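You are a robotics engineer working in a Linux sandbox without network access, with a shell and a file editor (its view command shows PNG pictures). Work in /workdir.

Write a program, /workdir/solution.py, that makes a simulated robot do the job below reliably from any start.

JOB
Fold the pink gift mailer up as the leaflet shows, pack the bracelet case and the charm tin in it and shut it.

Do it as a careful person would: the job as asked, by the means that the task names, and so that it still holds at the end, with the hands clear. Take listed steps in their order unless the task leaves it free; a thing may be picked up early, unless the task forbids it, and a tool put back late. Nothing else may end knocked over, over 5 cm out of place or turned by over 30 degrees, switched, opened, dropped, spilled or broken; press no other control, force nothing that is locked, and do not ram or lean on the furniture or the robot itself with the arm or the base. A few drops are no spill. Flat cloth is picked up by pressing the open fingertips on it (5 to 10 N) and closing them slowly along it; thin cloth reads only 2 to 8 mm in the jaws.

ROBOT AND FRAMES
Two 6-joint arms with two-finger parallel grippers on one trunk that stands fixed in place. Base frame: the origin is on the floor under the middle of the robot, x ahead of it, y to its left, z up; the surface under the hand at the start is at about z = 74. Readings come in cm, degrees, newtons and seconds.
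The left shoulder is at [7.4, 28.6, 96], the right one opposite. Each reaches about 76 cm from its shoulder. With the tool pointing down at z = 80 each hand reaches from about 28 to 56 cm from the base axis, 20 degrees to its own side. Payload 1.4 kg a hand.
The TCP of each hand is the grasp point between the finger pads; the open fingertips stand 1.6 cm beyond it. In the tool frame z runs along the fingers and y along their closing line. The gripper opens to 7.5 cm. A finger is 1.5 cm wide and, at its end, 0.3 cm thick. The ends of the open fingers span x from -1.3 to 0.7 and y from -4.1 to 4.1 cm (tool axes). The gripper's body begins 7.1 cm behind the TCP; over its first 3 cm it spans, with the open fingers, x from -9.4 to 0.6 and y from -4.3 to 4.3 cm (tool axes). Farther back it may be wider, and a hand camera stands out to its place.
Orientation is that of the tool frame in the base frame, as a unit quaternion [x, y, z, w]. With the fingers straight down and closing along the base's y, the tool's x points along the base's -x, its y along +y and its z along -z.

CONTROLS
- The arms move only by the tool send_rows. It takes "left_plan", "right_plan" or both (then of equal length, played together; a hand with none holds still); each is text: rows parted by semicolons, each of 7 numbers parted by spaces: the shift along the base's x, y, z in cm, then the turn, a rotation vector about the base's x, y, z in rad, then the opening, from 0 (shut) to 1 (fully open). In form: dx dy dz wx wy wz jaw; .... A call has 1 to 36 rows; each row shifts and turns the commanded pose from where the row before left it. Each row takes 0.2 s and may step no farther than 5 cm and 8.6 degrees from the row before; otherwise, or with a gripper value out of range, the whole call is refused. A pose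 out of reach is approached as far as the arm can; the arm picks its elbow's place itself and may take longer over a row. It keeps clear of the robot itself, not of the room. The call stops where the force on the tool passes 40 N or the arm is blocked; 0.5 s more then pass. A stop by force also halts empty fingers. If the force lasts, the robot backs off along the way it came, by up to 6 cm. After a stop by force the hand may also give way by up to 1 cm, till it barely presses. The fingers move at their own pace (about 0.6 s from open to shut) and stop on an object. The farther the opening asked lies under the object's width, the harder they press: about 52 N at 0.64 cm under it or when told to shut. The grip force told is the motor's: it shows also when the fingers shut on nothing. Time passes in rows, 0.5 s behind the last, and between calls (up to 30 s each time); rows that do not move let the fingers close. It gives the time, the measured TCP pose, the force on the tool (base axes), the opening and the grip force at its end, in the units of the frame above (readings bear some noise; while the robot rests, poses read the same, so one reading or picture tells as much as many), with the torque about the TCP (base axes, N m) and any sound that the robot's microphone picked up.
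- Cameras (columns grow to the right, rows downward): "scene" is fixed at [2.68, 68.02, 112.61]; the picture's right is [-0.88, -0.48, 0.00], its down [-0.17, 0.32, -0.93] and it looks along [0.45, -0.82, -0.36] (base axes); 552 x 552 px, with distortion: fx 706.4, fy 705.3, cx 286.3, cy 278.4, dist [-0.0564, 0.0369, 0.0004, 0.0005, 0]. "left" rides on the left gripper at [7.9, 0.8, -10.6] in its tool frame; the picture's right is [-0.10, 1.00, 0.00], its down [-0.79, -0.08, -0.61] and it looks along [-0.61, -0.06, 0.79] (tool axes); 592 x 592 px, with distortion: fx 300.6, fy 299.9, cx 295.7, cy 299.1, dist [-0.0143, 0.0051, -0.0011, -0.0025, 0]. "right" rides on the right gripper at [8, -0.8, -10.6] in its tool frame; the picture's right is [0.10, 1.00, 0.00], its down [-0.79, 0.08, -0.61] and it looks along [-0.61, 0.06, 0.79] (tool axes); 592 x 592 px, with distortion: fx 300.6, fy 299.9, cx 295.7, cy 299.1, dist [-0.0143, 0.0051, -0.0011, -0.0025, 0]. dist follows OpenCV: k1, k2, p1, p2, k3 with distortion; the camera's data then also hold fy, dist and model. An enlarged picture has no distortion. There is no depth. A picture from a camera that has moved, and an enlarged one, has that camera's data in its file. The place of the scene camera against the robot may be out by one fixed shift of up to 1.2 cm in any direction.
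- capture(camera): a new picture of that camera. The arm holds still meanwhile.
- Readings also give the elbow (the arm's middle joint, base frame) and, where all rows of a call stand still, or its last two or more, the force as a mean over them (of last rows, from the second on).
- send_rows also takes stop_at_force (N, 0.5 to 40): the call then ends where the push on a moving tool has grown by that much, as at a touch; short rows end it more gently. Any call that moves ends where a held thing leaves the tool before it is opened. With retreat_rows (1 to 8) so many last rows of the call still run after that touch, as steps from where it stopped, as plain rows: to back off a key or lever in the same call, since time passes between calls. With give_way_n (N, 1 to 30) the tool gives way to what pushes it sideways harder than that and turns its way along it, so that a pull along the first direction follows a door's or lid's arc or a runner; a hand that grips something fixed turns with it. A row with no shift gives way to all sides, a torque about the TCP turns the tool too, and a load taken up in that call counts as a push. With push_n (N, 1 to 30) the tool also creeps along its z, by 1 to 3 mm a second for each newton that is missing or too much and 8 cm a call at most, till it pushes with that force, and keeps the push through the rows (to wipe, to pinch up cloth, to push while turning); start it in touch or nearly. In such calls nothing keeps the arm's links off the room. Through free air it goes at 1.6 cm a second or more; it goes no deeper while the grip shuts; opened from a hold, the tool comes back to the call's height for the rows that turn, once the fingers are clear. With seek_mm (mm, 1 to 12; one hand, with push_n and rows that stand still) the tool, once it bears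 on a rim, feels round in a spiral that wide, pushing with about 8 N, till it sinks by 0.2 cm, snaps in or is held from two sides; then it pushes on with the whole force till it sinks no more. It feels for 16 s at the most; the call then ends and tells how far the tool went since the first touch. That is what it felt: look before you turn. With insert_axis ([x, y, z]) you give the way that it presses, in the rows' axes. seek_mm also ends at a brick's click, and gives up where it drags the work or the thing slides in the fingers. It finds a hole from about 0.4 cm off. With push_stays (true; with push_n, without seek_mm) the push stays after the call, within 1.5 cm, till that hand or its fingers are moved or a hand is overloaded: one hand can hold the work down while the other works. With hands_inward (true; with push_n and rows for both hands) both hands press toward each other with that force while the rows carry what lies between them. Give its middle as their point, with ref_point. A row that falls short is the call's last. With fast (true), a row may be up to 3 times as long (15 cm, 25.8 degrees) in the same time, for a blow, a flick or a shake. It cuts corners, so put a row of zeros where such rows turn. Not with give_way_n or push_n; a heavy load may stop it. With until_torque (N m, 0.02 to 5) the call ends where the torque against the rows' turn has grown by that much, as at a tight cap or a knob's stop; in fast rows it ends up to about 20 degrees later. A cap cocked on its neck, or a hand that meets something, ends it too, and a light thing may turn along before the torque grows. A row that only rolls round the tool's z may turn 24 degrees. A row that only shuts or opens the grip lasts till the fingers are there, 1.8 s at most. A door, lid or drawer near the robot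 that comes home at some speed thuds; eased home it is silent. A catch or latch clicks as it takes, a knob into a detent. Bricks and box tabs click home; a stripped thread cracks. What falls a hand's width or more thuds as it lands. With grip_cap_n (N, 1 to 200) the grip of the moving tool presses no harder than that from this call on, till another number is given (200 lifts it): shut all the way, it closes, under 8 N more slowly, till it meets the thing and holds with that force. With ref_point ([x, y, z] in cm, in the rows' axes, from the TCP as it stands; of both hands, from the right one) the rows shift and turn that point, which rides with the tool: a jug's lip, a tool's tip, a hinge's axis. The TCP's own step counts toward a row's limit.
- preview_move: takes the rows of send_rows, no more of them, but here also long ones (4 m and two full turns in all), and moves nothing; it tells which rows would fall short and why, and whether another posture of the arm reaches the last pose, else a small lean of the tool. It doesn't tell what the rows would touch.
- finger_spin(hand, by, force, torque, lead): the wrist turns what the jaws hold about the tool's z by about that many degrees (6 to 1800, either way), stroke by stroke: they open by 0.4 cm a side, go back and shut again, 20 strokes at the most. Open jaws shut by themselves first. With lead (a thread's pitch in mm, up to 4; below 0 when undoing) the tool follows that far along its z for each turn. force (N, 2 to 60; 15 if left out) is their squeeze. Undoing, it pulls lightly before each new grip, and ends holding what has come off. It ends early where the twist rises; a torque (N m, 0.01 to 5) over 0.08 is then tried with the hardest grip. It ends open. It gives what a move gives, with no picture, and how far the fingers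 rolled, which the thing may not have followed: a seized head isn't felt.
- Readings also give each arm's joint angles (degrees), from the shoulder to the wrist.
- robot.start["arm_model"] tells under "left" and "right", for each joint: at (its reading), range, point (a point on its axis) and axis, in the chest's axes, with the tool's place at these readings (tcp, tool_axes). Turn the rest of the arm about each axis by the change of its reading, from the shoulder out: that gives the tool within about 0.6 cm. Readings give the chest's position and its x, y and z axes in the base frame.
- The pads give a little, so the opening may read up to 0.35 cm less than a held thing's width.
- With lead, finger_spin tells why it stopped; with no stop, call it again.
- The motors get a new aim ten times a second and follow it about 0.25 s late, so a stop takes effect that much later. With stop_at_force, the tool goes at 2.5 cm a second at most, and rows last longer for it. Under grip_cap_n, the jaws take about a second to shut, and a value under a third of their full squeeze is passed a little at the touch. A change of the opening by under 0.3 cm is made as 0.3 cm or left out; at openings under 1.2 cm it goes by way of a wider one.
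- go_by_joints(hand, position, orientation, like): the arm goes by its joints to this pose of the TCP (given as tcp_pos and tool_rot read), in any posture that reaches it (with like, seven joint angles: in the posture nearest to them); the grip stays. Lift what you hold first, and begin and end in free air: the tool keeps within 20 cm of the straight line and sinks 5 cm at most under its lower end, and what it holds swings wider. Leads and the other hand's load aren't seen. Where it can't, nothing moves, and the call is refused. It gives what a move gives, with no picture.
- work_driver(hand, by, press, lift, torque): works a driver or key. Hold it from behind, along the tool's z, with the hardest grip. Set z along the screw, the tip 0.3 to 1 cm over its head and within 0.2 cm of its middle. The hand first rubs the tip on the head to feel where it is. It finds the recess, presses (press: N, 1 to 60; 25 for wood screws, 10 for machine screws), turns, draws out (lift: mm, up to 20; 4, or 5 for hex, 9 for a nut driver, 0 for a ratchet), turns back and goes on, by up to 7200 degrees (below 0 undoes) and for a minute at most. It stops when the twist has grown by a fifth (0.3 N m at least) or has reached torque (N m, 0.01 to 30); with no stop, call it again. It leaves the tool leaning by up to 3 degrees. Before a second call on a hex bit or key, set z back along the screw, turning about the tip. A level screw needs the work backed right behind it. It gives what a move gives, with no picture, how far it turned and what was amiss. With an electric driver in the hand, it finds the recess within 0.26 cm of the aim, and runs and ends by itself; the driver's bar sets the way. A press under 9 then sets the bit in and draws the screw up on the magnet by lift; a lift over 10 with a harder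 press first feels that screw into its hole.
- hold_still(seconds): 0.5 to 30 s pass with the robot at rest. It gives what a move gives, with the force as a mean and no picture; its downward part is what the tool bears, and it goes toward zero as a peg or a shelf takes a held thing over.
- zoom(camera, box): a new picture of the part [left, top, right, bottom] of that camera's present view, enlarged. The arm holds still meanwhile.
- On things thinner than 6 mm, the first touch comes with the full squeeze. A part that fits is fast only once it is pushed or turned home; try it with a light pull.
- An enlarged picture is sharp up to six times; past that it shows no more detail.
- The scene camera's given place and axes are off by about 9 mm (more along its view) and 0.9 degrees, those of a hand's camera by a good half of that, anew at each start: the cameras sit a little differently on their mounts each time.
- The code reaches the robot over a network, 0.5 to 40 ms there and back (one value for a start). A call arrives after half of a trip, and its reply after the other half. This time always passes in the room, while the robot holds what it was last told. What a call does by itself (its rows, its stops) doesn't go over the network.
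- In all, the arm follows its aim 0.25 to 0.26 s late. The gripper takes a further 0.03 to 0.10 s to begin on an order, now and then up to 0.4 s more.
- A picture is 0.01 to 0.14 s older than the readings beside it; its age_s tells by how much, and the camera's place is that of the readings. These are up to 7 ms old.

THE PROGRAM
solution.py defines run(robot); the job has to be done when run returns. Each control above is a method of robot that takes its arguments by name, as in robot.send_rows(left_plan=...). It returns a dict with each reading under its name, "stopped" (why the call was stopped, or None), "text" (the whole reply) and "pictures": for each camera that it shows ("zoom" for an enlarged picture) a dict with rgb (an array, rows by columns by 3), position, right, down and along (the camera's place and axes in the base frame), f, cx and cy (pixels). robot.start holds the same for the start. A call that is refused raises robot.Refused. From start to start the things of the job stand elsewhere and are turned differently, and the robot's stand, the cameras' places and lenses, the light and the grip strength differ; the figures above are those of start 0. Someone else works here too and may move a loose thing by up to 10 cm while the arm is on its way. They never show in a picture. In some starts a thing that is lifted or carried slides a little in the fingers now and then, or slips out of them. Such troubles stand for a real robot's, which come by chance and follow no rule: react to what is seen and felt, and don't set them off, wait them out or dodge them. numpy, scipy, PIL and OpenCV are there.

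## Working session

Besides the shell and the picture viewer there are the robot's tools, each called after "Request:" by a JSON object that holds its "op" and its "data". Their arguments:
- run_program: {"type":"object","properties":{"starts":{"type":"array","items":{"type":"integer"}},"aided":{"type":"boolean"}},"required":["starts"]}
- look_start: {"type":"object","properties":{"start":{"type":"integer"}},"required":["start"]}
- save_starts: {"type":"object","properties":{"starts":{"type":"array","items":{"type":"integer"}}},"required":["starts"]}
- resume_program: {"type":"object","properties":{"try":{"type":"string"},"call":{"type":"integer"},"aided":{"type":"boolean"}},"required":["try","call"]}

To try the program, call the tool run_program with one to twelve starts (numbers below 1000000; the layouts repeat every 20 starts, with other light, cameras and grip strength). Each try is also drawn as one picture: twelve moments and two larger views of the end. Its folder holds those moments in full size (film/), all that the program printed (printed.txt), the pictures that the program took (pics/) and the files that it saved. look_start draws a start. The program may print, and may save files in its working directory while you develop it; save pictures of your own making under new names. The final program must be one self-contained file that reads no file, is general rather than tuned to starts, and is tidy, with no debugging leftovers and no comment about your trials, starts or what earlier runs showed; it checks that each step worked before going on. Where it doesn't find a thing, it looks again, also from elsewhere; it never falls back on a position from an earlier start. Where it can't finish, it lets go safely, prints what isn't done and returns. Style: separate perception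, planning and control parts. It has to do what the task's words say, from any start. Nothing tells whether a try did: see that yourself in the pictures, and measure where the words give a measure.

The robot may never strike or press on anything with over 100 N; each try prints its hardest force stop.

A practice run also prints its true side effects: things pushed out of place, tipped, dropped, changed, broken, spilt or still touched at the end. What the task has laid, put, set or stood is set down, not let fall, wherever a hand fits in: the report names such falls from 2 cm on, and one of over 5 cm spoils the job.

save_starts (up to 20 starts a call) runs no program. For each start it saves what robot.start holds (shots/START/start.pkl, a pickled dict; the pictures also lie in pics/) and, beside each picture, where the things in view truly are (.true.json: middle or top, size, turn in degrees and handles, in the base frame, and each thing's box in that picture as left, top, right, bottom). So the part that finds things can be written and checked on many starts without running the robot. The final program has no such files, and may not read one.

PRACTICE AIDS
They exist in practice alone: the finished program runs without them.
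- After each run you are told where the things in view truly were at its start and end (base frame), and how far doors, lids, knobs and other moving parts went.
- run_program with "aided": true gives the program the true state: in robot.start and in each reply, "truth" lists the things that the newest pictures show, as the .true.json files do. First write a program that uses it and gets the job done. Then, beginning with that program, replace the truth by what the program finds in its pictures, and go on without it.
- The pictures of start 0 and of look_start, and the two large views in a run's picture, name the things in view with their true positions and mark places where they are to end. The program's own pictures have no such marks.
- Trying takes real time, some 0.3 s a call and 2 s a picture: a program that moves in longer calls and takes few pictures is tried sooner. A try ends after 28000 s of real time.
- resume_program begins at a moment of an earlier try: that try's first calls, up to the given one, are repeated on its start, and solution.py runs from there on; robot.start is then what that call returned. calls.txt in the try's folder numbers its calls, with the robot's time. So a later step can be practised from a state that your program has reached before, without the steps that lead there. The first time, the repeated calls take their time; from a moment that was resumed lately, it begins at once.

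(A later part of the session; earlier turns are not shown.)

Request:
{"op": "run_program", "data": {"starts": [410,411,412,413,414,415,416,417,418,419]}}

```text
start 410: the program ran to its end; ended at 1739 s after 1030 calls; force stops 0; side effects: none; picture: runs/103_start410/film.png
truly, at the start (base frame, cm): pink gift mailer middle [32.3, 10.9, 74.1], turned 173.0 degrees; bracelet case middle [34.4, -29.5, 74.9], turned -153.0 degrees; pink gift mailer inside top [32.2, 10.7, 74.3], turned 173.0 degrees; charm tin middle [32.4, 39.2, 74.8], turned 90.0 degrees; pink gift mailer lid middle [29.9, -9.5, 74.1], turned to 0.0 degrees (shut 90.0, open 0.0); pink gift mailer back wall middle [31.1, 0.4, 74.1], turned to -0.0 degrees (shut 90.0, open 0.0); pink gift mailer right lid wing middle [19.6, -8.7, 74.1], turned to 0.0 degrees (shut 90.0, open 0.0); pink gift mailer right back ear middle [19.7, 2.0, 74.1], turned to 0.0 degrees (shut 90.0, open 0.0); pink gift mailer lid flap middle [28.8, -19.0, 74.1], turned to 0.0 degrees (shut 90.0, open 0.0); pink gift mailer inner wall middle [34.2, 27.6, 74.1], turned to -0.0 degrees (shut 90.0, open 0.0); pink gift mailer left lid wing middle [40.2, -11.0, 74.1], turned to 0.0 degrees (shut 90.0, open 0.0); pink gift mailer wall top middle [33.8, 24.5, 74.1], turned to -0.0 degrees (shut 90.0, open 0.0); pink gift mailer left back ear middle [42.5, -0.6, 74.1], turned to 0.0 degrees (shut 90.0, open 0.0); pink gift mailer front wall middle [33.5, 21.3, 74.1], turned to -0.0 degrees (shut 90.0, open 0.0); pink gift mailer right side middle [20.8, 12.2, 74.1], turned to -0.0 degrees (shut 90.0, open 0.0); pink gift mailer right front ear middle [22.0, 22.4, 74.1], turned to -0.0 degrees (shut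 90.0, open 0.0)
truly, at the end (base frame, cm): pink gift mailer middle [40.1, 5.1, 74.1], turned -179.0 degrees; pink gift mailer inside top [40.1, 4.9, 74.3], turned -179.0 degrees; pink gift mailer wall top middle [40.0, 12.4, 79.8], turned to 91.0 degrees (shut 90.0, open 0.0); pink gift mailer front wall middle [40.0, 12.8, 77.0], turned to 89.5 degrees (shut 90.0, open 0.0); pink gift mailer inner wall middle [40.0, 12.1, 77.0], turned to 88.2 degrees (shut 90.0, open 0.0); pink gift mailer lid flap middle [40.0, 11.6, 77.3], turned to 87.1 degrees (shut 90.0, open 0.0); folding leaflet middle [60.1, 39.0, 87.3], turned 90.0 degrees; pink gift mailer right side middle [31.4, 5.0, 77.0], turned to 89.4 degrees (shut 90.0, open 0.0); pink gift mailer right lid wing middle [32.1, 4.6, 77.6], turned to 94.8 degrees (shut 90.0, open 0.0); pink gift mailer lid middle [40.1, 4.4, 79.8], turned to 92.7 degrees (shut 90.0, open 0.0); pink gift mailer right back ear middle [34.5, -2.3, 77.0], turned to 89.5 degrees (shut 90.0, open 0.0); pink gift mailer left lid wing middle [48.2, 4.8, 77.6], turned to 92.5 degrees (shut 90.0, open 0.0); pink gift mailer left side middle [48.8, 5.2, 77.0], turned to 89.4 degrees (shut 90.0, open 0.0); pink gift mailer back wall middle [40.2, -2.7, 77.0], turned to 87.8 degrees (shut 90.0, open 0.0); pink gift mailer left back ear middle [45.9, -2.2, 77.0], turned to 89.5 degrees (shut 90.0, open 0.0)
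truly, parts that move: pink gift mailer lid turns from 90 (shut) to 0 (open) degrees: 0 at the start, -0.7 to 92.7 on the way, 92.7 at the end; pink gift mailer back wall turns from 90 (shut) to 0 (open) degrees: -0 at the start, -1.7 to 90.5 on the way, 87.8 at the end; pink gift mailer right lid wing turns from 90 (shut) to 0 (open) degrees: 0 at the start, 0 to 159.6 on the way, 94.8 at the end; pink gift mailer right back ear turns from 90 (shut) to 0 (open) degrees: 0 at the start, -13.7 to 167.4 on the way, 89.5 at the end; pink gift mailer lid flap turns from 90 (shut) to 0 (open) degrees: 0 at the start, 0 to 121.5 on the way, 87.1 at the end; pink gift mailer inner wall turns from 90 (shut) to 0 (open) degrees: -0 at the start, -0.8 to 121.7 on the way, 88.2 at the end; pink gift mailer left lid wing turns from 90 (shut) to 0 (open) degrees: 0 at the start, 0 to 160.3 on the way, 92.5 at the end; pink gift mailer wall top turns from 90 (shut) to 0 (open) degrees: -0 at the start, -0 to 92.2 on the way, 91 at the end
The mailer is folded, packed and shut.

start 411: the program ran to its end; ended at 1724 s after 1007 calls; force stops 0; side effects: none; picture: runs/103_start411/film.png
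truly, at the start (base frame, cm): pink gift mailer middle [32.3, -1.7, 74.1], turned 168.0 degrees; bracelet case middle [36.0, -46.5, 74.9], turned 1.0 degrees; pink gift mailer inside top [32.3, -1.9, 74.3], turned 168.0 degrees; charm tin middle [25.7, 30.0, 74.8], turned -16.0 degrees; pink gift mailer front wall middle [34.4, 8.6, 74.1], turned to -0.0 degrees (shut 90.0, open 0.0); pink gift mailer wall top middle [35.1, 11.7, 74.1], turned to -0.0 degrees (shut 90.0, open 0.0); pink gift mailer inner wall middle [35.7, 14.8, 74.1], turned to -0.0 degrees (shut 90.0, open 0.0); pink gift mailer right front ear middle [23.1, 10.7, 74.1], turned to -0.0 degrees (shut 90.0, open 0.0); pink gift mailer back wall middle [30.2, -12.0, 74.1], turned to -0.0 degrees (shut 90.0, open 0.0); pink gift mailer right side middle [21.0, 0.6, 74.1], turned to -0.0 degrees (shut 90.0, open 0.0); pink gift mailer left front ear middle [45.7, 6.0, 74.1], turned to -0.0 degrees (shut 90.0, open 0.0); pink gift mailer lid middle [28.1, -21.8, 74.1], turned to 0.0 degrees (shut 90.0, open 0.0); pink gift mailer left side middle [43.6, -4.1, 74.1], turned to -0.0 degrees (shut 90.0, open 0.0); pink gift mailer left back ear middle [41.5, -14.1, 74.1], turned to 0.0 degrees (shut 90.0, open 0.0); pink gift mailer left lid wing middle [38.2, -24.3, 74.1], turned to 0.0 degrees (shut 90.0, open 0.0); pink gift mailer right back ear middle [19.0, -9.4, 74.1], turned to 0.0 degrees (shut 90.0, open 0.0)
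truly, at the end (base frame, cm): pink gift mailer middle [37.6, 5.3, 74.1], turned 180.0 degrees; pink gift mailer inside top [37.6, 5.2, 74.3], turned 180.0 degrees; pink gift mailer wall top middle [37.7, 12.7, 79.9], turned to 89.5 degrees (shut 90.0, open 0.0); pink gift mailer right front ear middle [31.9, 12.7, 77.0], turned to 89.6 degrees (shut 90.0, open 0.0); pink gift mailer front wall middle [37.7, 13.0, 77.0], turned to 89.5 degrees (shut 90.0, open 0.0); pink gift mailer inner wall middle [37.7, 12.3, 77.0], turned to 89.8 degrees (shut 90.0, open 0.0); pink gift mailer lid flap middle [37.7, 11.9, 77.4], turned to 87.3 degrees (shut 90.0, open 0.0); pink gift mailer left front ear middle [43.4, 12.7, 77.0], turned to 89.6 degrees (shut 90.0, open 0.0); mailer leaflet middle [60.9, -24.1, 87.3], turned -100.0 degrees; pink gift mailer right side middle [28.9, 5.4, 77.0], turned to 89.3 degrees (shut 90.0, open 0.0); pink gift mailer right lid wing middle [29.7, 5.0, 77.6], turned to 96.6 degrees (shut 90.0, open 0.0); folding leaflet middle [60.3, 23.9, 87.3], turned 90.0 degrees; pink gift mailer lid middle [37.6, 4.6, 79.8], turned to 92.5 degrees (shut 90.0, open 0.0); pink gift mailer right back ear middle [31.9, -2.0, 77.0], turned to 89.5 degrees (shut 90.0, open 0.0); pink gift mailer back wall middle [37.6, -2.4, 77.0], turned to 87.8 degrees (shut 90.0, open 0.0); pink gift mailer left lid wing middle [45.6, 4.9, 77.6], turned to 96.0 degrees (shut 90.0, open 0.0)
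truly, parts that move: pink gift mailer front wall turns from 90 (shut) to 0 (open) degrees: -0 at the start, -0.2 to 90.6 on the way, 89.5 at the end; pink gift mailer wall top turns from 90 (shut) to 0 (open) degrees: -0 at the start, -0 to 90.7 on the way, 89.5 at the end; pink gift mailer inner wall turns from 90 (shut) to 0 (open) degrees: -0 at the start, -0.3 to 121.8 on the way, 89.8 at the end; pink gift mailer right front ear turns from 90 (shut) to 0 (open) degrees: -0 at the start, -17 to 160.5 on the way, 89.6 at the end; pink gift mailer back wall turns from 90 (shut) to 0 (open) degrees: -0 at the start, -2.1 to 90.5 on the way, 87.8 at the end; pink gift mailer right side turns from 90 (shut) to 0 (open) degrees: -0 at the start, -0 to 142.4 on the way, 89.3 at the end; pink gift mailer left front ear turns from 90 (shut) to 0 (open) degrees: -0 at the start, -10.9 to 143.6 on the way, 89.6 at the end; pink gift mailer lid turns from 90 (shut) to 0 (open) degrees: 0 at the start, -0.9 to 92.5 on the way, 92.5 at the end
The mailer is folded, packed and shut.

start 412: the program ran to its end; ended at 1539 s after 827 calls; force stops 0; side effects: none; picture: runs/103_start412/film.png
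truly, at the start (base frame, cm): pink gift mailer middle [45.3, 4.5, 74.1], turned 160.0 degrees; bracelet case middle [61.5, -47.0, 74.9], turned 59.0 degrees; pink gift mailer inside top [45.2, 4.3, 74.3], turned 160.0 degrees; charm tin middle [42.8, 44.7, 74.8], turned 98.0 degrees; pink gift mailer lid flap middle [35.2, -23.8, 74.1], turned to 0.0 degrees (shut 90.0, open 0.0); pink gift mailer lid middle [38.4, -14.8, 74.1], turned to -0.0 degrees (shut 90.0, open 0.0); pink gift mailer right lid wing middle [28.5, -11.7, 74.1], turned to 0.0 degrees (shut 90.0, open 0.0); pink gift mailer left lid wing middle [48.1, -18.6, 74.1], turned to 0.0 degrees (shut 90.0, open 0.0); pink gift mailer right front ear middle [37.9, 18.0, 74.1], turned to -0.0 degrees (shut 90.0, open 0.0); pink gift mailer inner wall middle [50.9, 20.4, 74.1], turned to -0.0 degrees (shut 90.0, open 0.0)
truly, at the end (base frame, cm): pink gift mailer middle [42.6, 10.1, 74.1], turned -175.0 degrees; pink gift mailer wall top middle [41.9, 17.4, 79.8], turned to 91.5 degrees (shut 90.0, open 0.0); pink gift mailer front wall middle [41.9, 17.8, 77.0], turned to 89.5 degrees (shut 90.0, open 0.0); pink gift mailer inner wall middle [42.0, 17.1, 77.0], turned to 87.8 degrees (shut 90.0, open 0.0); pink gift mailer lid flap middle [42.0, 16.6, 77.3], turned to 87.2 degrees (shut 90.0, open 0.0); pink gift mailer left front ear middle [47.7, 17.9, 77.0], turned to 89.6 degrees (shut 90.0, open 0.0); pink gift mailer right side middle [33.9, 9.4, 77.0], turned to 89.5 degrees (shut 90.0, open 0.0); pink gift mailer right lid wing middle [34.5, 9.0, 77.6], turned to 92.7 degrees (shut 90.0, open 0.0); pink gift mailer lid middle [42.6, 9.4, 79.8], turned to 92.6 degrees (shut 90.0, open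 0.0); pink gift mailer left lid wing middle [50.5, 10.4, 77.6], turned to 96.2 degrees (shut 90.0, open 0.0); pink gift mailer left side middle [51.2, 10.8, 77.0], turned to 89.5 degrees (shut 90.0, open 0.0); pink gift mailer right back ear middle [37.5, 2.3, 77.0], turned to 89.5 degrees (shut 90.0, open 0.0); pink gift mailer back wall middle [43.2, 2.4, 77.0], turned to 87.8 degrees (shut 90.0, open 0.0); pink gift mailer left back ear middle [48.9, 3.3, 77.0], turned to 89.5 degrees (shut 90.0, open 0.0)
truly, parts that move: pink gift mailer lid flap turns from 90 (shut) to 0 (open) degrees: 0 at the start, 0 to 133.4 on the way, 87.2 at the end; pink gift mailer lid turns from 90 (shut) to 0 (open) degrees: -0 at the start, -0.7 to 92.7 on the way, 92.6 at the end; pink gift mailer right lid wing turns from 90 (shut) to 0 (open) degrees: 0 at the start, 0 to 156.5 on the way, 92.7 at the end; pink gift mailer left lid wing turns from 90 (shut) to 0 (open) degrees: 0 at the start, 0 to 164.5 on the way, 96.2 at the end; pink gift mailer right front ear turns from 90 (shut) to 0 (open) degrees: -0 at the start, -6.2 to 159.1 on the way, 89.6 at the end; pink gift mailer inner wall turns from 90 (shut) to 0 (open) degrees: -0 at the start, -0.8 to 125.8 on the way, 87.8 at the end; pink gift mailer wall top turns from 90 (shut) to 0 (open) degrees: -0 at the start, -0 to 92.7 on the way, 91.5 at the end; pink gift mailer right side turns from 90 (shut) to 0 (open) degrees: -0 at the start, -0.5 to 137.5 on the way, 89.5 at the end
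The mailer is folded, packed and shut.

start 413: the program ran to its end; ended at 1641 s after 938 calls; force stops 0; side effects: none; picture: runs/103_start413/film.png
truly, at the start (base frame, cm): pink gift mailer middle [36.3, -1.9, 74.1], turned -170.0 degrees; bracelet case middle [45.0, -59.0, 74.9], turned -133.0 degrees; pink gift mailer inside top [36.3, -2.1, 74.3], turned -170.0 degrees; charm tin middle [22.8, 24.7, 74.8], turned 17.0 degrees; pink gift mailer right front ear middle [23.2, 6.1, 74.1], turned to -0.0 degrees (shut 90.0, open 0.0); pink gift mailer front wall middle [34.4, 8.5, 74.1], turned to -0.0 degrees (shut 90.0, open 0.0); pink gift mailer wall top middle [33.9, 11.6, 74.1], turned to -0.0 degrees (shut 90.0, open 0.0); pink gift mailer inner wall middle [33.3, 14.7, 74.1], turned to -0.0 degrees (shut 90.0, open 0.0); pink gift mailer right side middle [25.0, -3.9, 74.1], turned to -0.0 degrees (shut 90.0, open 0.0); pink gift mailer left front ear middle [45.8, 10.3, 74.1], turned to -0.0 degrees (shut 90.0, open 0.0); pink gift mailer right back ear middle [26.8, -14.0, 74.1], turned to 0.0 degrees (shut 90.0, open 0.0); pink gift mailer left side middle [47.6, 0.2, 74.1], turned to -0.0 degrees (shut 90.0, open 0.0); pink gift mailer back wall middle [38.2, -12.3, 74.1], turned to -0.0 degrees (shut 90.0, open 0.0); pink gift mailer right lid wing middle [29.8, -24.3, 74.1], turned to 0.0 degrees (shut 90.0, open 0.0); pink gift mailer lid flap middle [41.7, -31.5, 74.1], turned to 0.0 degrees (shut 90.0, open 0.0); pink gift mailer left back ear middle [49.5, -9.9, 74.1], turned to 0.0 degrees (shut 90.0, open 0.0)
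truly, at the end (base frame, cm): pink gift mailer middle [40.4, 6.3, 74.1], turned 179.0 degrees; pink gift mailer inside top [40.4, 6.1, 74.3], turned 179.0 degrees; pink gift mailer right front ear middle [34.7, 13.7, 77.0], turned to 89.6 degrees (shut 90.0, open 0.0); pink gift mailer wall top middle [40.5, 13.6, 79.8], turned to 91.5 degrees (shut 90.0, open 0.0); pink gift mailer front wall middle [40.5, 14.0, 77.0], turned to 89.5 degrees (shut 90.0, open 0.0); pink gift mailer inner wall middle [40.5, 13.2, 77.0], turned to 87.8 degrees (shut 90.0, open 0.0); pink gift mailer lid flap middle [40.5, 12.8, 77.1], turned to 86.4 degrees (shut 90.0, open 0.0); pink gift mailer left front ear middle [46.2, 13.5, 77.0], turned to 89.6 degrees (shut 90.0, open 0.0); pink gift mailer right side middle [31.7, 6.4, 77.0], turned to 89.5 degrees (shut 90.0, open 0.0); pink gift mailer right lid wing middle [32.4, 6.0, 77.5], turned to 96.6 degrees (shut 90.0, open 0.0); folding leaflet middle [60.2, 24.0, 87.3], turned 90.0 degrees; pink gift mailer lid middle [40.3, 5.6, 79.7], turned to 93.4 degrees (shut 90.0, open 0.0); mailer leaflet middle [64.9, -21.5, 87.3], turned -86.0 degrees; pink gift mailer left lid wing middle [48.3, 5.7, 77.5], turned to 95.7 degrees (shut 90.0, open 0.0); pink gift mailer left side middle [49.0, 6.2, 77.0], turned to 89.5 degrees (shut 90.0, open 0.0); pink gift mailer right back ear middle [34.5, -1.0, 77.0], turned to 89.5 degrees (shut 90.0, open 0.0)
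truly, parts that move: pink gift mailer right front ear turns from 90 (shut) to 0 (open) degrees: -0 at the start, -14.9 to 165.1 on the way, 89.6 at the end; pink gift mailer front wall turns from 90 (shut) to 0 (open) degrees: -0 at the start, -0.2 to 90.5 on the way, 89.5 at the end; pink gift mailer wall top turns from 90 (shut) to 0 (open) degrees: -0 at the start, -0 to 92.6 on the way, 91.5 at the end; pink gift mailer inner wall turns from 90 (shut) to 0 (open) degrees: -0 at the start, -0.6 to 121.1 on the way, 87.8 at the end; pink gift mailer right side turns from 90 (shut) to 0 (open) degrees: -0 at the start, -0 to 141.9 on the way, 89.5 at the end; pink gift mailer left front ear turns from 90 (shut) to 0 (open) degrees: -0 at the start, -8.7 to 148.5 on the way, 89.6 at the end; pink gift mailer right back ear turns from 90 (shut) to 0 (open) degrees: 0 at the start, -14.8 to 165.8 on the way, 89.5 at the end; pink gift mailer left side turns from 90 (shut) to 0 (open) degrees: -0 at the start, -0 to 139 on the way, 89.5 at the end
The mailer is folded, packed and shut.

start 414: the program ran to its end; ended at 1572 s after 914 calls; force stops 0; side effects: none; picture: runs/103_start414/film.png
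truly, at the start (base frame, cm): pink gift mailer middle [38.2, 3.9, 74.1], turned 177.0 degrees; bracelet case middle [41.8, -40.7, 74.9], turned 24.0 degrees; pink gift mailer inside top [38.2, 3.7, 74.3], turned 177.0 degrees; charm tin middle [38.3, 33.7, 74.8], turned -66.0 degrees; pink gift mailer right front ear middle [27.1, 14.6, 74.1], turned to -0.0 degrees (shut 90.0, open 0.0); pink gift mailer front wall middle [38.6, 14.4, 74.1], turned to -0.0 degrees (shut 90.0, open 0.0); pink gift mailer wall top middle [38.8, 17.6, 74.1], turned to -0.0 degrees (shut 90.0, open 0.0); pink gift mailer inner wall middle [38.9, 20.7, 74.1], turned to -0.0 degrees (shut 90.0, open 0.0); pink gift mailer right side middle [26.7, 4.4, 74.1], turned to -0.0 degrees (shut 90.0, open 0.0); pink gift mailer lid flap middle [36.8, -26.2, 74.1], turned to 0.0 degrees (shut 90.0, open 0.0); pink gift mailer left front ear middle [50.1, 13.6, 74.1], turned to -0.0 degrees (shut 90.0, open 0.0); pink gift mailer right back ear middle [26.2, -5.9, 74.1], turned to 0.0 degrees (shut 90.0, open 0.0); pink gift mailer left side middle [49.7, 3.3, 74.1], turned to -0.0 degrees (shut 90.0, open 0.0); pink gift mailer back wall middle [37.7, -6.6, 74.1], turned to -0.0 degrees (shut 90.0, open 0.0); pink gift mailer left back ear middle [49.2, -6.9, 74.1], turned to 0.0 degrees (shut 90.0, open 0.0); pink gift mailer lid middle [37.2, -16.6, 74.1], turned to 0.0 degrees (shut 90.0, open 0.0)
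truly, at the end (base frame, cm): pink gift mailer middle [40.9, 6.8, 74.1], turned -178.0 degrees; pink gift mailer inside top [40.9, 6.6, 74.3], turned -178.0 degrees; pink gift mailer wall top middle [40.7, 14.1, 79.8], turned to 91.2 degrees (shut 90.0, open 0.0); pink gift mailer right front ear middle [34.9, 14.0, 77.0], turned to 89.6 degrees (shut 90.0, open 0.0); pink gift mailer front wall middle [40.7, 14.5, 77.0], turned to 89.5 degrees (shut 90.0, open 0.0); pink gift mailer inner wall middle [40.7, 13.8, 77.0], turned to 88.0 degrees (shut 90.0, open 0.0); pink gift mailer lid flap middle [40.7, 13.3, 77.2], turned to 86.9 degrees (shut 90.0, open 0.0); pink gift mailer left front ear middle [46.4, 14.3, 77.0], turned to 89.6 degrees (shut 90.0, open 0.0); pink gift mailer right side middle [32.2, 6.5, 77.0], turned to 89.5 degrees (shut 90.0, open 0.0); pink gift mailer right lid wing middle [32.9, 6.1, 77.6], turned to 95.9 degrees (shut 90.0, open 0.0); pink gift mailer lid middle [40.9, 6.1, 79.7], turned to 93.0 degrees (shut 90.0, open 0.0); folding leaflet middle [65.1, 39.0, 87.3], turned 90.0 degrees; pink gift mailer left lid wing middle [48.9, 6.6, 77.6], turned to 95.0 degrees (shut 90.0, open 0.0); pink gift mailer left side middle [49.6, 7.0, 77.0], turned to 89.5 degrees (shut 90.0, open 0.0); pink gift mailer right back ear middle [35.4, -0.7, 77.0], turned to 89.5 degrees (shut 90.0, open 0.0); pink gift mailer back wall middle [41.1, -1.0, 77.0], turned to 87.9 degrees (shut 90.0, open 0.0)
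truly, parts that move: pink gift mailer right front ear turns from 90 (shut) to 0 (open) degrees: -0 at the start, -10.8 to 163.4 on the way, 89.6 at the end; pink gift mailer front wall turns from 90 (shut) to 0 (open) degrees: -0 at the start, -0.2 to 90.5 on the way, 89.5 at the end; pink gift mailer wall top turns from 90 (shut) to 0 (open) degrees: -0 at the start, -0 to 92.4 on the way, 91.2 at the end; pink gift mailer inner wall turns from 90 (shut) to 0 (open) degrees: -0 at the start, -0.1 to 120.7 on the way, 88 at the end; pink gift mailer right side turns from 90 (shut) to 0 (open) degrees: -0 at the start, -0 to 139.8 on the way, 89.5 at the end; pink gift mailer lid flap turns from 90 (shut) to 0 (open) degrees: 0 at the start, 0 to 124.3 on the way, 86.9 at the end; pink gift mailer left front ear turns from 90 (shut) to 0 (open) degrees: -0 at the start, -6.7 to 151.3 on the way, 89.6 at the end; pink gift mailer right back ear turns from 90 (shut) to 0 (open) degrees: 0 at the start, -10.8 to 163.5 on the way, 89.5 at the end
The mailer is folded, packed and shut.

start 415: the program ran to its end; ended at 1531 s after 857 calls; force stops 0; side effects: none; picture: runs/103_start415/film.png
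truly, at the start (base frame, cm): pink gift mailer middle [42.7, 2.5, 74.1], turned 169.0 degrees; bracelet case middle [48.2, -43.5, 74.9], turned -16.0 degrees; pink gift mailer inside top [42.7, 2.4, 74.3], turned 169.0 degrees; charm tin middle [41.7, 36.6, 74.8], turned -91.0 degrees; pink gift mailer right front ear middle [33.4, 14.8, 74.1], turned to -0.0 degrees (shut 90.0, open 0.0); pink gift mailer right side middle [31.4, 4.8, 74.1], turned to -0.0 degrees (shut 90.0, open 0.0); pink gift mailer front wall middle [44.8, 12.9, 74.1], turned to -0.0 degrees (shut 90.0, open 0.0); pink gift mailer wall top middle [45.4, 16.0, 74.1], turned to -0.0 degrees (shut 90.0, open 0.0); pink gift mailer inner wall middle [46.0, 19.1, 74.1], turned to -0.0 degrees (shut 90.0, open 0.0); pink gift mailer right back ear middle [29.4, -5.3, 74.1], turned to 0.0 degrees (shut 90.0, open 0.0); pink gift mailer back wall middle [40.7, -7.8, 74.1], turned to -0.0 degrees (shut 90.0, open 0.0); pink gift mailer left front ear middle [56.0, 10.4, 74.1], turned to -0.0 degrees (shut 90.0, open 0.0); pink gift mailer left side middle [54.0, 0.3, 74.1], turned to -0.0 degrees (shut 90.0, open 0.0); pink gift mailer lid flap middle [36.9, -27.0, 74.1], turned to 0.0 degrees (shut 90.0, open 0.0); pink gift mailer right lid wing middle [28.5, -15.9, 74.1], turned to 0.0 degrees (shut 90.0, open 0.0); pink gift mailer left back ear middle [52.0, -9.8, 74.1], turned to 0.0 degrees (shut 90.0, open 0.0)
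truly, at the end (base frame, cm): pink gift mailer middle [38.6, 5.7, 74.1], turned 179.0 degrees; pink gift mailer inside top [38.6, 5.6, 74.3], turned 179.0 degrees; pink gift mailer wall top middle [38.8, 13.1, 79.8], turned to 92.7 degrees (shut 90.0, open 0.0); pink gift mailer front wall middle [38.8, 13.4, 77.0], turned to 89.6 degrees (shut 90.0, open 0.0); pink gift mailer inner wall middle [38.8, 12.7, 77.0], turned to 87.7 degrees (shut 90.0, open 0.0); pink gift mailer lid flap middle [38.8, 12.3, 77.3], turned to 85.8 degrees (shut 90.0, open 0.0); pink gift mailer left front ear middle [44.5, 12.9, 77.0], turned to 89.6 degrees (shut 90.0, open 0.0); pink gift mailer right side middle [30.0, 5.9, 77.0], turned to 89.5 degrees (shut 90.0, open 0.0); pink gift mailer right lid wing middle [30.5, 5.5, 77.6], turned to 92.9 degrees (shut 90.0, open 0.0); pink gift mailer lid middle [38.6, 5.0, 79.8], turned to 92.9 degrees (shut 90.0, open 0.0); pink gift mailer right back ear middle [32.7, -1.5, 77.0], turned to 89.6 degrees (shut 90.0, open 0.0); pink gift mailer back wall middle [38.4, -2.0, 77.0], turned to 87.8 degrees (shut 90.0, open 0.0); pink gift mailer left lid wing middle [46.7, 5.1, 77.6], turned to 93.8 degrees (shut 90.0, open 0.0); pink gift mailer left side middle [47.3, 5.5, 77.0], turned to 89.5 degrees (shut 90.0, open 0.0); pink gift mailer left back ear middle [44.2, -1.8, 77.0], turned to 89.6 degrees (shut 90.0, open 0.0); folding leaflet middle [70.1, 34.0, 87.3], turned 90.0 degrees
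truly, parts that move: pink gift mailer right front ear turns from 90 (shut) to 0 (open) degrees: -0 at the start, -3.4 to 161.5 on the way, 89.6 at the end; pink gift mailer right side turns from 90 (shut) to 0 (open) degrees: -0 at the start, -0 to 136.1 on the way, 89.5 at the end; pink gift mailer front wall turns from 90 (shut) to 0 (open) degrees: -0 at the start, -0.2 to 90.7 on the way, 89.6 at the end; pink gift mailer wall top turns from 90 (shut) to 0 (open) degrees: -0 at the start, -0 to 92.7 on the way, 92.7 at the end; pink gift mailer inner wall turns from 90 (shut) to 0 (open) degrees: -0 at the start, -0.8 to 121.9 on the way, 87.7 at the end; pink gift mailer right back ear turns from 90 (shut) to 0 (open) degrees: 0 at the start, -3.4 to 166.4 on the way, 89.6 at the end; pink gift mailer back wall turns from 90 (shut) to 0 (open) degrees: -0 at the start, -1.4 to 90.6 on the way, 87.8 at the end; pink gift mailer left front ear turns from 90 (shut) to 0 (open) degrees: -0 at the start, -2.3 to 156.4 on the way, 89.6 at the end
The mailer is folded, packed and shut.

start 416: the program ran to its end; ended at 1533 s after 871 calls; force stops 0; side effects: none; picture: runs/103_start416/film.png
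truly, at the start (base frame, cm): pink gift mailer middle [39.7, 8.4, 74.1], turned -173.0 degrees; bracelet case middle [46.2, -36.7, 74.9], turned -113.0 degrees; pink gift mailer inside top [39.7, 8.3, 74.3], turned -173.0 degrees; charm tin middle [35.6, 41.0, 74.8], turned -71.0 degrees; pink gift mailer wall top middle [38.1, 22.1, 74.1], turned to -0.0 degrees (shut 90.0, open 0.0); pink gift mailer front wall middle [38.5, 18.9, 74.1], turned to -0.0 degrees (shut 90.0, open 0.0); pink gift mailer inner wall middle [37.7, 25.2, 74.1], turned to -0.0 degrees (shut 90.0, open 0.0); pink gift mailer right front ear middle [27.1, 17.3, 74.1], turned to -0.0 degrees (shut 90.0, open 0.0); pink gift mailer right side middle [28.2, 7.1, 74.1], turned to -0.0 degrees (shut 90.0, open 0.0); pink gift mailer left front ear middle [49.9, 19.9, 74.1], turned to -0.0 degrees (shut 90.0, open 0.0); pink gift mailer left side middle [51.1, 9.7, 74.1], turned to -0.0 degrees (shut 90.0, open 0.0); pink gift mailer back wall middle [40.9, -2.0, 74.1], turned to -0.0 degrees (shut 90.0, open 0.0); pink gift mailer right back ear middle [29.4, -3.1, 74.1], turned to 0.0 degrees (shut 90.0, open 0.0); pink gift mailer lid flap middle [43.1, -21.4, 74.1], turned to 0.0 degrees (shut 90.0, open 0.0); pink gift mailer left back ear middle [52.3, -0.5, 74.1], turned to 0.0 degrees (shut 90.0, open 0.0); folding leaflet middle [65.1, 34.0, 87.3], turned 90.0 degrees
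truly, at the end (base frame, cm): pink gift mailer middle [39.5, 6.7, 74.1], turned 178.0 degrees; pink gift mailer wall top middle [39.7, 14.0, 79.9], turned to 90.2 degrees (shut 90.0, open 0.0); pink gift mailer front wall middle [39.7, 14.4, 77.0], turned to 89.5 degrees (shut 90.0, open 0.0); pink gift mailer inner wall middle [39.7, 13.6, 77.0], turned to 89.1 degrees (shut 90.0, open 0.0); pink gift mailer lid flap middle [39.6, 13.2, 77.4], turned to 87.5 degrees (shut 90.0, open 0.0); pink gift mailer right side middle [30.8, 6.9, 77.0], turned to 89.3 degrees (shut 90.0, open 0.0); pink gift mailer right lid wing middle [31.5, 6.5, 77.7], turned to 95.2 degrees (shut 90.0, open 0.0); pink gift mailer lid middle [39.5, 6.0, 79.8], turned to 92.3 degrees (shut 90.0, open 0.0); folding leaflet middle [65.1, 34.0, 87.3], turned 90.0 degrees; pink gift mailer left lid wing middle [47.5, 6.1, 77.7], turned to 95.0 degrees (shut 90.0, open 0.0); pink gift mailer left side middle [48.2, 6.4, 77.0], turned to 89.3 degrees (shut 90.0, open 0.0); pink gift mailer right back ear middle [33.5, -0.5, 77.0], turned to 89.5 degrees (shut 90.0, open 0.0); pink gift mailer back wall middle [39.3, -1.1, 77.0], turned to 87.8 degrees (shut 90.0, open 0.0); pink gift mailer left back ear middle [45.0, -0.8, 77.0], turned to 89.5 degrees (shut 90.0, open 0.0)
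truly, parts that move: pink gift mailer wall top turns from 90 (shut) to 0 (open) degrees: -0 at the start, -0 to 91.3 on the way, 90.2 at the end; pink gift mailer front wall turns from 90 (shut) to 0 (open) degrees: -0 at the start, -0.2 to 90.5 on the way, 89.5 at the end; pink gift mailer inner wall turns from 90 (shut) to 0 (open) degrees: -0 at the start, -0.4 to 122.2 on the way, 89.1 at the end; pink gift mailer right front ear turns from 90 (shut) to 0 (open) degrees: -0 at the start, -13.3 to 166.5 on the way, 89.6 at the end; pink gift mailer right side turns from 90 (shut) to 0 (open) degrees: -0 at the start, -0 to 141.2 on the way, 89.3 at the end; pink gift mailer left front ear turns from 90 (shut) to 0 (open) degrees: -0 at the start, -3.9 to 150.2 on the way, 89.6 at the end; pink gift mailer left side turns from 90 (shut) to 0 (open) degrees: -0 at the start, -0 to 136.6 on the way, 89.3 at the end; pink gift mailer back wall turns from 90 (shut) to 0 (open) degrees: -0 at the start, -1.7 to 90.6 on the way, 87.8 at the end
The mailer is folded, packed and shut.

start 417: the program ran to its end; ended at 1621 s after 969 calls; force stops 1, the hardest at 40 N; side effects: none; picture: runs/103_start417/film.png
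truly, at the start (base frame, cm): pink gift mailer middle [33.8, 0.1, 74.1], turned 151.0 degrees; bracelet case middle [38.8, -32.7, 74.9], turned -11.0 degrees; pink gift mailer inside top [33.7, 0.0, 74.3], turned 151.0 degrees; charm tin middle [46.5, 37.7, 74.8], turned -3.0 degrees; pink gift mailer back wall middle [28.6, -9.1, 74.1], turned to -0.0 degrees (shut 90.0, open 0.0); pink gift mailer left back ear middle [38.8, -14.5, 74.1], turned to 0.0 degrees (shut 90.0, open 0.0); pink gift mailer lid middle [23.7, -17.8, 74.1], turned to -0.0 degrees (shut 90.0, open 0.0); pink gift mailer right front ear middle [28.8, 14.7, 74.1], turned to -0.0 degrees (shut 90.0, open 0.0); pink gift mailer left lid wing middle [32.6, -23.1, 74.1], turned to 0.0 degrees (shut 90.0, open 0.0); pink gift mailer left side middle [43.8, -5.5, 74.1], turned to -0.0 degrees (shut 90.0, open 0.0); pink gift mailer front wall middle [39.0, 9.3, 74.1], turned to -0.0 degrees (shut 90.0, open 0.0); pink gift mailer wall top middle [40.5, 12.1, 74.1], turned to -0.0 degrees (shut 90.0, open 0.0); pink gift mailer right side middle [23.8, 5.8, 74.1], turned to -0.0 degrees (shut 90.0, open 0.0); pink gift mailer right back ear middle [18.8, -3.2, 74.1], turned to 0.0 degrees (shut 90.0, open 0.0); pink gift mailer inner wall middle [42.1, 14.8, 74.1], turned to -0.0 degrees (shut 90.0, open 0.0); pink gift mailer right lid wing middle [14.5, -13.0, 74.1], turned to 0.0 degrees (shut 90.0, open 0.0)
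truly, at the end (base frame, cm): pink gift mailer middle [40.2, 6.5, 74.1], turned -180.0 degrees; pink gift mailer inside top [40.2, 6.3, 74.3], turned -180.0 degrees; pink gift mailer wall top middle [40.1, 13.9, 79.9], turned to 89.4 degrees (shut 90.0, open 0.0); pink gift mailer right front ear middle [34.4, 13.8, 77.0], turned to 89.6 degrees (shut 90.0, open 0.0); pink gift mailer front wall middle [40.1, 14.2, 77.0], turned to 89.5 degrees (shut 90.0, open 0.0); pink gift mailer inner wall middle [40.1, 13.5, 77.0], turned to 89.9 degrees (shut 90.0, open 0.0); pink gift mailer lid flap middle [40.1, 13.0, 77.3], turned to 86.9 degrees (shut 90.0, open 0.0); pink gift mailer left front ear middle [45.9, 13.9, 77.0], turned to 89.6 degrees (shut 90.0, open 0.0); pink gift mailer right side middle [31.5, 6.5, 77.0], turned to 89.4 degrees (shut 90.0, open 0.0); pink gift mailer right lid wing middle [32.2, 6.1, 77.6], turned to 95.5 degrees (shut 90.0, open 0.0); pink gift mailer lid middle [40.2, 5.8, 79.8], turned to 92.9 degrees (shut 90.0, open 0.0); folding leaflet middle [65.1, 29.0, 87.3], turned 90.0 degrees; pink gift mailer left lid wing middle [48.2, 6.1, 77.6], turned to 93.7 degrees (shut 90.0, open 0.0); pink gift mailer left side middle [48.9, 6.5, 77.0], turned to 89.4 degrees (shut 90.0, open 0.0); pink gift mailer right back ear middle [34.5, -0.9, 77.0], turned to 89.5 degrees (shut 90.0, open 0.0); pink gift mailer back wall middle [40.2, -1.3, 77.0], turned to 87.8 degrees (shut 90.0, open 0.0)
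truly, parts that move: pink gift mailer back wall turns from 90 (shut) to 0 (open) degrees: -0 at the start, -1.4 to 90.5 on the way, 87.8 at the end; pink gift mailer left back ear turns from 90 (shut) to 0 (open) degrees: 0 at the start, -2.7 to 169.5 on the way, 89.5 at the end; pink gift mailer lid turns from 90 (shut) to 0 (open) degrees: -0 at the start, -0.7 to 92.9 on the way, 92.9 at the end; pink gift mailer right front ear turns from 90 (shut) to 0 (open) degrees: -0 at the start, -3.2 to 166.1 on the way, 89.6 at the end; pink gift mailer left lid wing turns from 90 (shut) to 0 (open) degrees: 0 at the start, -0.1 to 158.3 on the way, 93.7 at the end; pink gift mailer left side turns from 90 (shut) to 0 (open) degrees: -0 at the start, -0 to 135.8 on the way, 89.4 at the end; pink gift mailer front wall turns from 90 (shut) to 0 (open) degrees: -0 at the start, -0.2 to 90.7 on the way, 89.5 at the end; pink gift mailer wall top turns from 90 (shut) to 0 (open) degrees: -0 at the start, -0 to 90.6 on the way, 89.4 at the end
Backing off: a wait was cut short: stopped (left hand): the force on the tool passed its limit at 40 N (the readings are from after the stop); the commanded pose is now the measured one.
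The mailer is folded, packed and shut.

start 418: the program ran to its end; ended at 1331 s after 735 calls; force stops 0; side effects: none; picture: runs/103_start418/film.png
truly, at the start (base frame, cm): pink gift mailer middle [40.1, 6.6, 74.1], turned -159.0 degrees; bracelet case middle [49.4, -37.7, 74.9], turned -57.0 degrees; pink gift mailer inside top [40.2, 6.4, 74.3], turned -159.0 degrees; charm tin middle [45.1, 40.9, 74.8], turned 63.0 degrees; pink gift mailer front wall middle [36.4, 16.4, 74.1], turned to -0.0 degrees (shut 90.0, open 0.0); pink gift mailer wall top middle [35.3, 19.4, 74.1], turned to -0.0 degrees (shut 90.0, open 0.0); pink gift mailer right back ear middle [33.0, -7.1, 74.1], turned to 0.0 degrees (shut 90.0, open 0.0); pink gift mailer inner wall middle [34.2, 22.4, 74.1], turned to -0.0 degrees (shut 90.0, open 0.0); pink gift mailer right lid wing middle [37.7, -16.6, 74.1], turned to 0.0 degrees (shut 90.0, open 0.0); pink gift mailer right front ear middle [25.8, 12.2, 74.1], turned to -0.0 degrees (shut 90.0, open 0.0); pink gift mailer left front ear middle [47.3, 20.2, 74.1], turned to -0.0 degrees (shut 90.0, open 0.0); pink gift mailer right side middle [29.3, 2.5, 74.1], turned to -0.0 degrees (shut 90.0, open 0.0); pink gift mailer back wall middle [43.8, -3.3, 74.1], turned to -0.0 degrees (shut 90.0, open 0.0); pink gift mailer left side middle [50.9, 10.6, 74.1], turned to -0.0 degrees (shut 90.0, open 0.0); pink gift mailer lid middle [47.3, -12.6, 74.1], turned to 0.0 degrees (shut 90.0, open 0.0); pink gift mailer lid flap middle [50.7, -21.6, 74.1], turned to 0.0 degrees (shut 90.0, open 0.0)
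truly, at the end (base frame, cm): pink gift mailer middle [40.6, 5.8, 74.1], turned 179.0 degrees; pink gift mailer inside top [40.6, 5.7, 74.3], turned 179.0 degrees; pink gift mailer wall top middle [40.8, 13.2, 79.8], turned to 90.8 degrees (shut 90.0, open 0.0); pink gift mailer front wall middle [40.8, 13.5, 77.0], turned to 89.5 degrees (shut 90.0, open 0.0); pink gift mailer inner wall middle [40.8, 12.8, 77.0], turned to 88.9 degrees (shut 90.0, open 0.0); pink gift mailer lid flap middle [40.8, 12.4, 77.4], turned to 87.1 degrees (shut 90.0, open 0.0); pink gift mailer right side middle [31.9, 6.1, 77.0], turned to 89.4 degrees (shut 90.0, open 0.0); pink gift mailer right lid wing middle [32.6, 5.7, 77.7], turned to 94.9 degrees (shut 90.0, open 0.0); pink gift mailer lid middle [40.6, 5.1, 79.8], turned to 92.3 degrees (shut 90.0, open 0.0); pink gift mailer right back ear middle [34.7, -1.4, 77.0], turned to 89.5 degrees (shut 90.0, open 0.0); pink gift mailer left lid wing middle [48.6, 5.3, 77.7], turned to 93.9 degrees (shut 90.0, open 0.0); pink gift mailer left side middle [49.3, 5.6, 77.0], turned to 89.4 degrees (shut 90.0, open 0.0); pink gift mailer back wall middle [40.4, -1.9, 77.0], turned to 87.8 degrees (shut 90.0, open 0.0); pink gift mailer left back ear middle [46.2, -1.6, 77.0], turned to 89.5 degrees (shut 90.0, open 0.0); folding leaflet middle [70.1, 39.0, 87.3], turned 90.0 degrees
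truly, parts that move: pink gift mailer front wall turns from 90 (shut) to 0 (open) degrees: -0 at the start, -0.2 to 90.5 on the way, 89.5 at the end; pink gift mailer wall top turns from 90 (shut) to 0 (open) degrees: -0 at the start, -0 to 91.5 on the way, 90.8 at the end; pink gift mailer right back ear turns from 90 (shut) to 0 (open) degrees: 0 at the start, -9.3 to 166.9 on the way, 89.5 at the end; pink gift mailer inner wall turns from 90 (shut) to 0 (open) degrees: -0 at the start, -0.3 to 122.3 on the way, 88.9 at the end; pink gift mailer right lid wing turns from 90 (shut) to 0 (open) degrees: 0 at the start, 0 to 160 on the way, 94.9 at the end; pink gift mailer right front ear turns from 90 (shut) to 0 (open) degrees: -0 at the start, -9.3 to 165.2 on the way, 89.6 at the end; pink gift mailer left front ear turns from 90 (shut) to 0 (open) degrees: -0 at the start, -8.7 to 146 on the way, 89.6 at the end; pink gift mailer right side turns from 90 (shut) to 0 (open) degrees: -0 at the start, -0 to 139.2 on the way, 89.4 at the end
The mailer is folded, packed and shut.

start 419: the program ran to its end; ended at 1715 s after 939 calls; force stops 1, the hardest at 40 N; side effects: none; picture: runs/103_start419/film.png
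truly, at the start (base frame, cm): pink gift mailer middle [47.6, 19.2, 74.1], turned -166.0 degrees; bracelet case middle [48.6, -23.4, 74.9], turned -150.0 degrees; pink gift mailer inside top [47.6, 19.1, 74.3], turned -166.0 degrees; charm tin middle [52.7, 47.3, 74.8], turned 142.0 degrees; pink gift mailer inner wall middle [43.5, 35.6, 74.1], turned to -0.0 degrees (shut 90.0, open 0.0); pink gift mailer right front ear middle [33.9, 26.4, 74.1], turned to -0.0 degrees (shut 90.0, open 0.0); pink gift mailer wall top middle [44.3, 32.5, 74.1], turned to -0.0 degrees (shut 90.0, open 0.0); pink gift mailer front wall middle [45.0, 29.4, 74.1], turned to -0.0 degrees (shut 90.0, open 0.0); pink gift mailer right lid wing middle [42.5, -3.5, 74.1], turned to 0.0 degrees (shut 90.0, open 0.0); pink gift mailer lid flap middle [54.8, -10.0, 74.1], turned to 0.0 degrees (shut 90.0, open 0.0)
truly, at the end (base frame, cm): pink gift mailer middle [41.4, 8.7, 74.2], turned 177.0 degrees; bracelet case middle [48.4, -39.2, 74.9], turned -150.0 degrees; pink gift mailer inside top [41.4, 8.6, 74.3], turned 177.0 degrees; charm tin middle [52.7, 47.3, 74.8], turned 142.0 degrees; pink gift mailer right front ear middle [36.1, 16.4, 77.0], turned to 89.6 degrees (shut 90.0, open 0.0); pink gift mailer lid flap middle [39.6, -21.3, 74.3], turned to 3.4 degrees (shut 90.0, open 0.0); pink gift mailer wall top middle [41.8, 16.1, 79.9], turned to 88.3 degrees (shut 90.0, open 0.0); pink gift mailer front wall middle [41.8, 16.4, 77.0], turned to 89.5 degrees (shut 90.0, open 0.0); pink gift mailer inner wall middle [41.8, 15.7, 77.1], turned to 91.0 degrees (shut 90.0, open 0.0); pink gift mailer right lid wing middle [32.1, -11.6, 76.3], turned to 92.8 degrees (shut 90.0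, open 0.0); pink gift mailer left front ear middle [47.6, 15.7, 77.0], turned to 89.6 degrees (shut 90.0, open 0.0); pink gift mailer right side middle [32.7, 9.2, 77.0], turned to 89.1 degrees (shut 90.0, open 0.0); pink gift mailer lid middle [40.2, -11.8, 74.1], turned to 0.0 degrees (shut 90.0, open 0.0); pink gift mailer left lid wing middle [48.1, -12.6, 76.3], turned to 95.4 degrees (shut 90.0, open 0.0); pink gift mailer left side middle [50.1, 8.2, 77.0], turned to 89.1 degrees (shut 90.0, open 0.0); pink gift mailer right back ear middle [35.2, 1.9, 77.0], turned to 93.6 degrees (shut 90.0, open 0.0)
truly, parts that move: pink gift mailer inner wall turns from 90 (shut) to 0 (open) degrees: -0 at the start, -0.9 to 122.3 on the way, 91 at the end; pink gift mailer right front ear turns from 90 (shut) to 0 (open) degrees: -0 at the start, -6.6 to 159.8 on the way, 89.6 at the end; pink gift mailer wall top turns from 90 (shut) to 0 (open) degrees: -0 at the start, -0 to 90.5 on the way, 88.3 at the end; pink gift mailer front wall turns from 90 (shut) to 0 (open) degrees: -0 at the start, -0.2 to 90.9 on the way, 89.5 at the end; pink gift mailer right lid wing turns from 90 (shut) to 0 (open) degrees: 0 at the start, 0 to 156.7 on the way, 92.8 at the end; pink gift mailer lid flap turns from 90 (shut) to 0 (open) degrees: 0 at the start, 0 to 12 on the way, 3.4 at the end; pink gift mailer right side turns from 90 (shut) to 0 (open) degrees: -0 at the start, -1 to 138 on the way, 89.1 at the end; pink gift mailer left front ear turns from 90 (shut) to 0 (open) degrees: -0 at the start, -3.5 to 161.1 on the way, 89.6 at the end
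Backing off: a move was cut short: stopped in row 3 (left hand): the force on the tool passed its limit at 40 N (the readings are from after the stop); the commanded pose is now the measured one.
Not done: fold the flap, and the steps after it.
```

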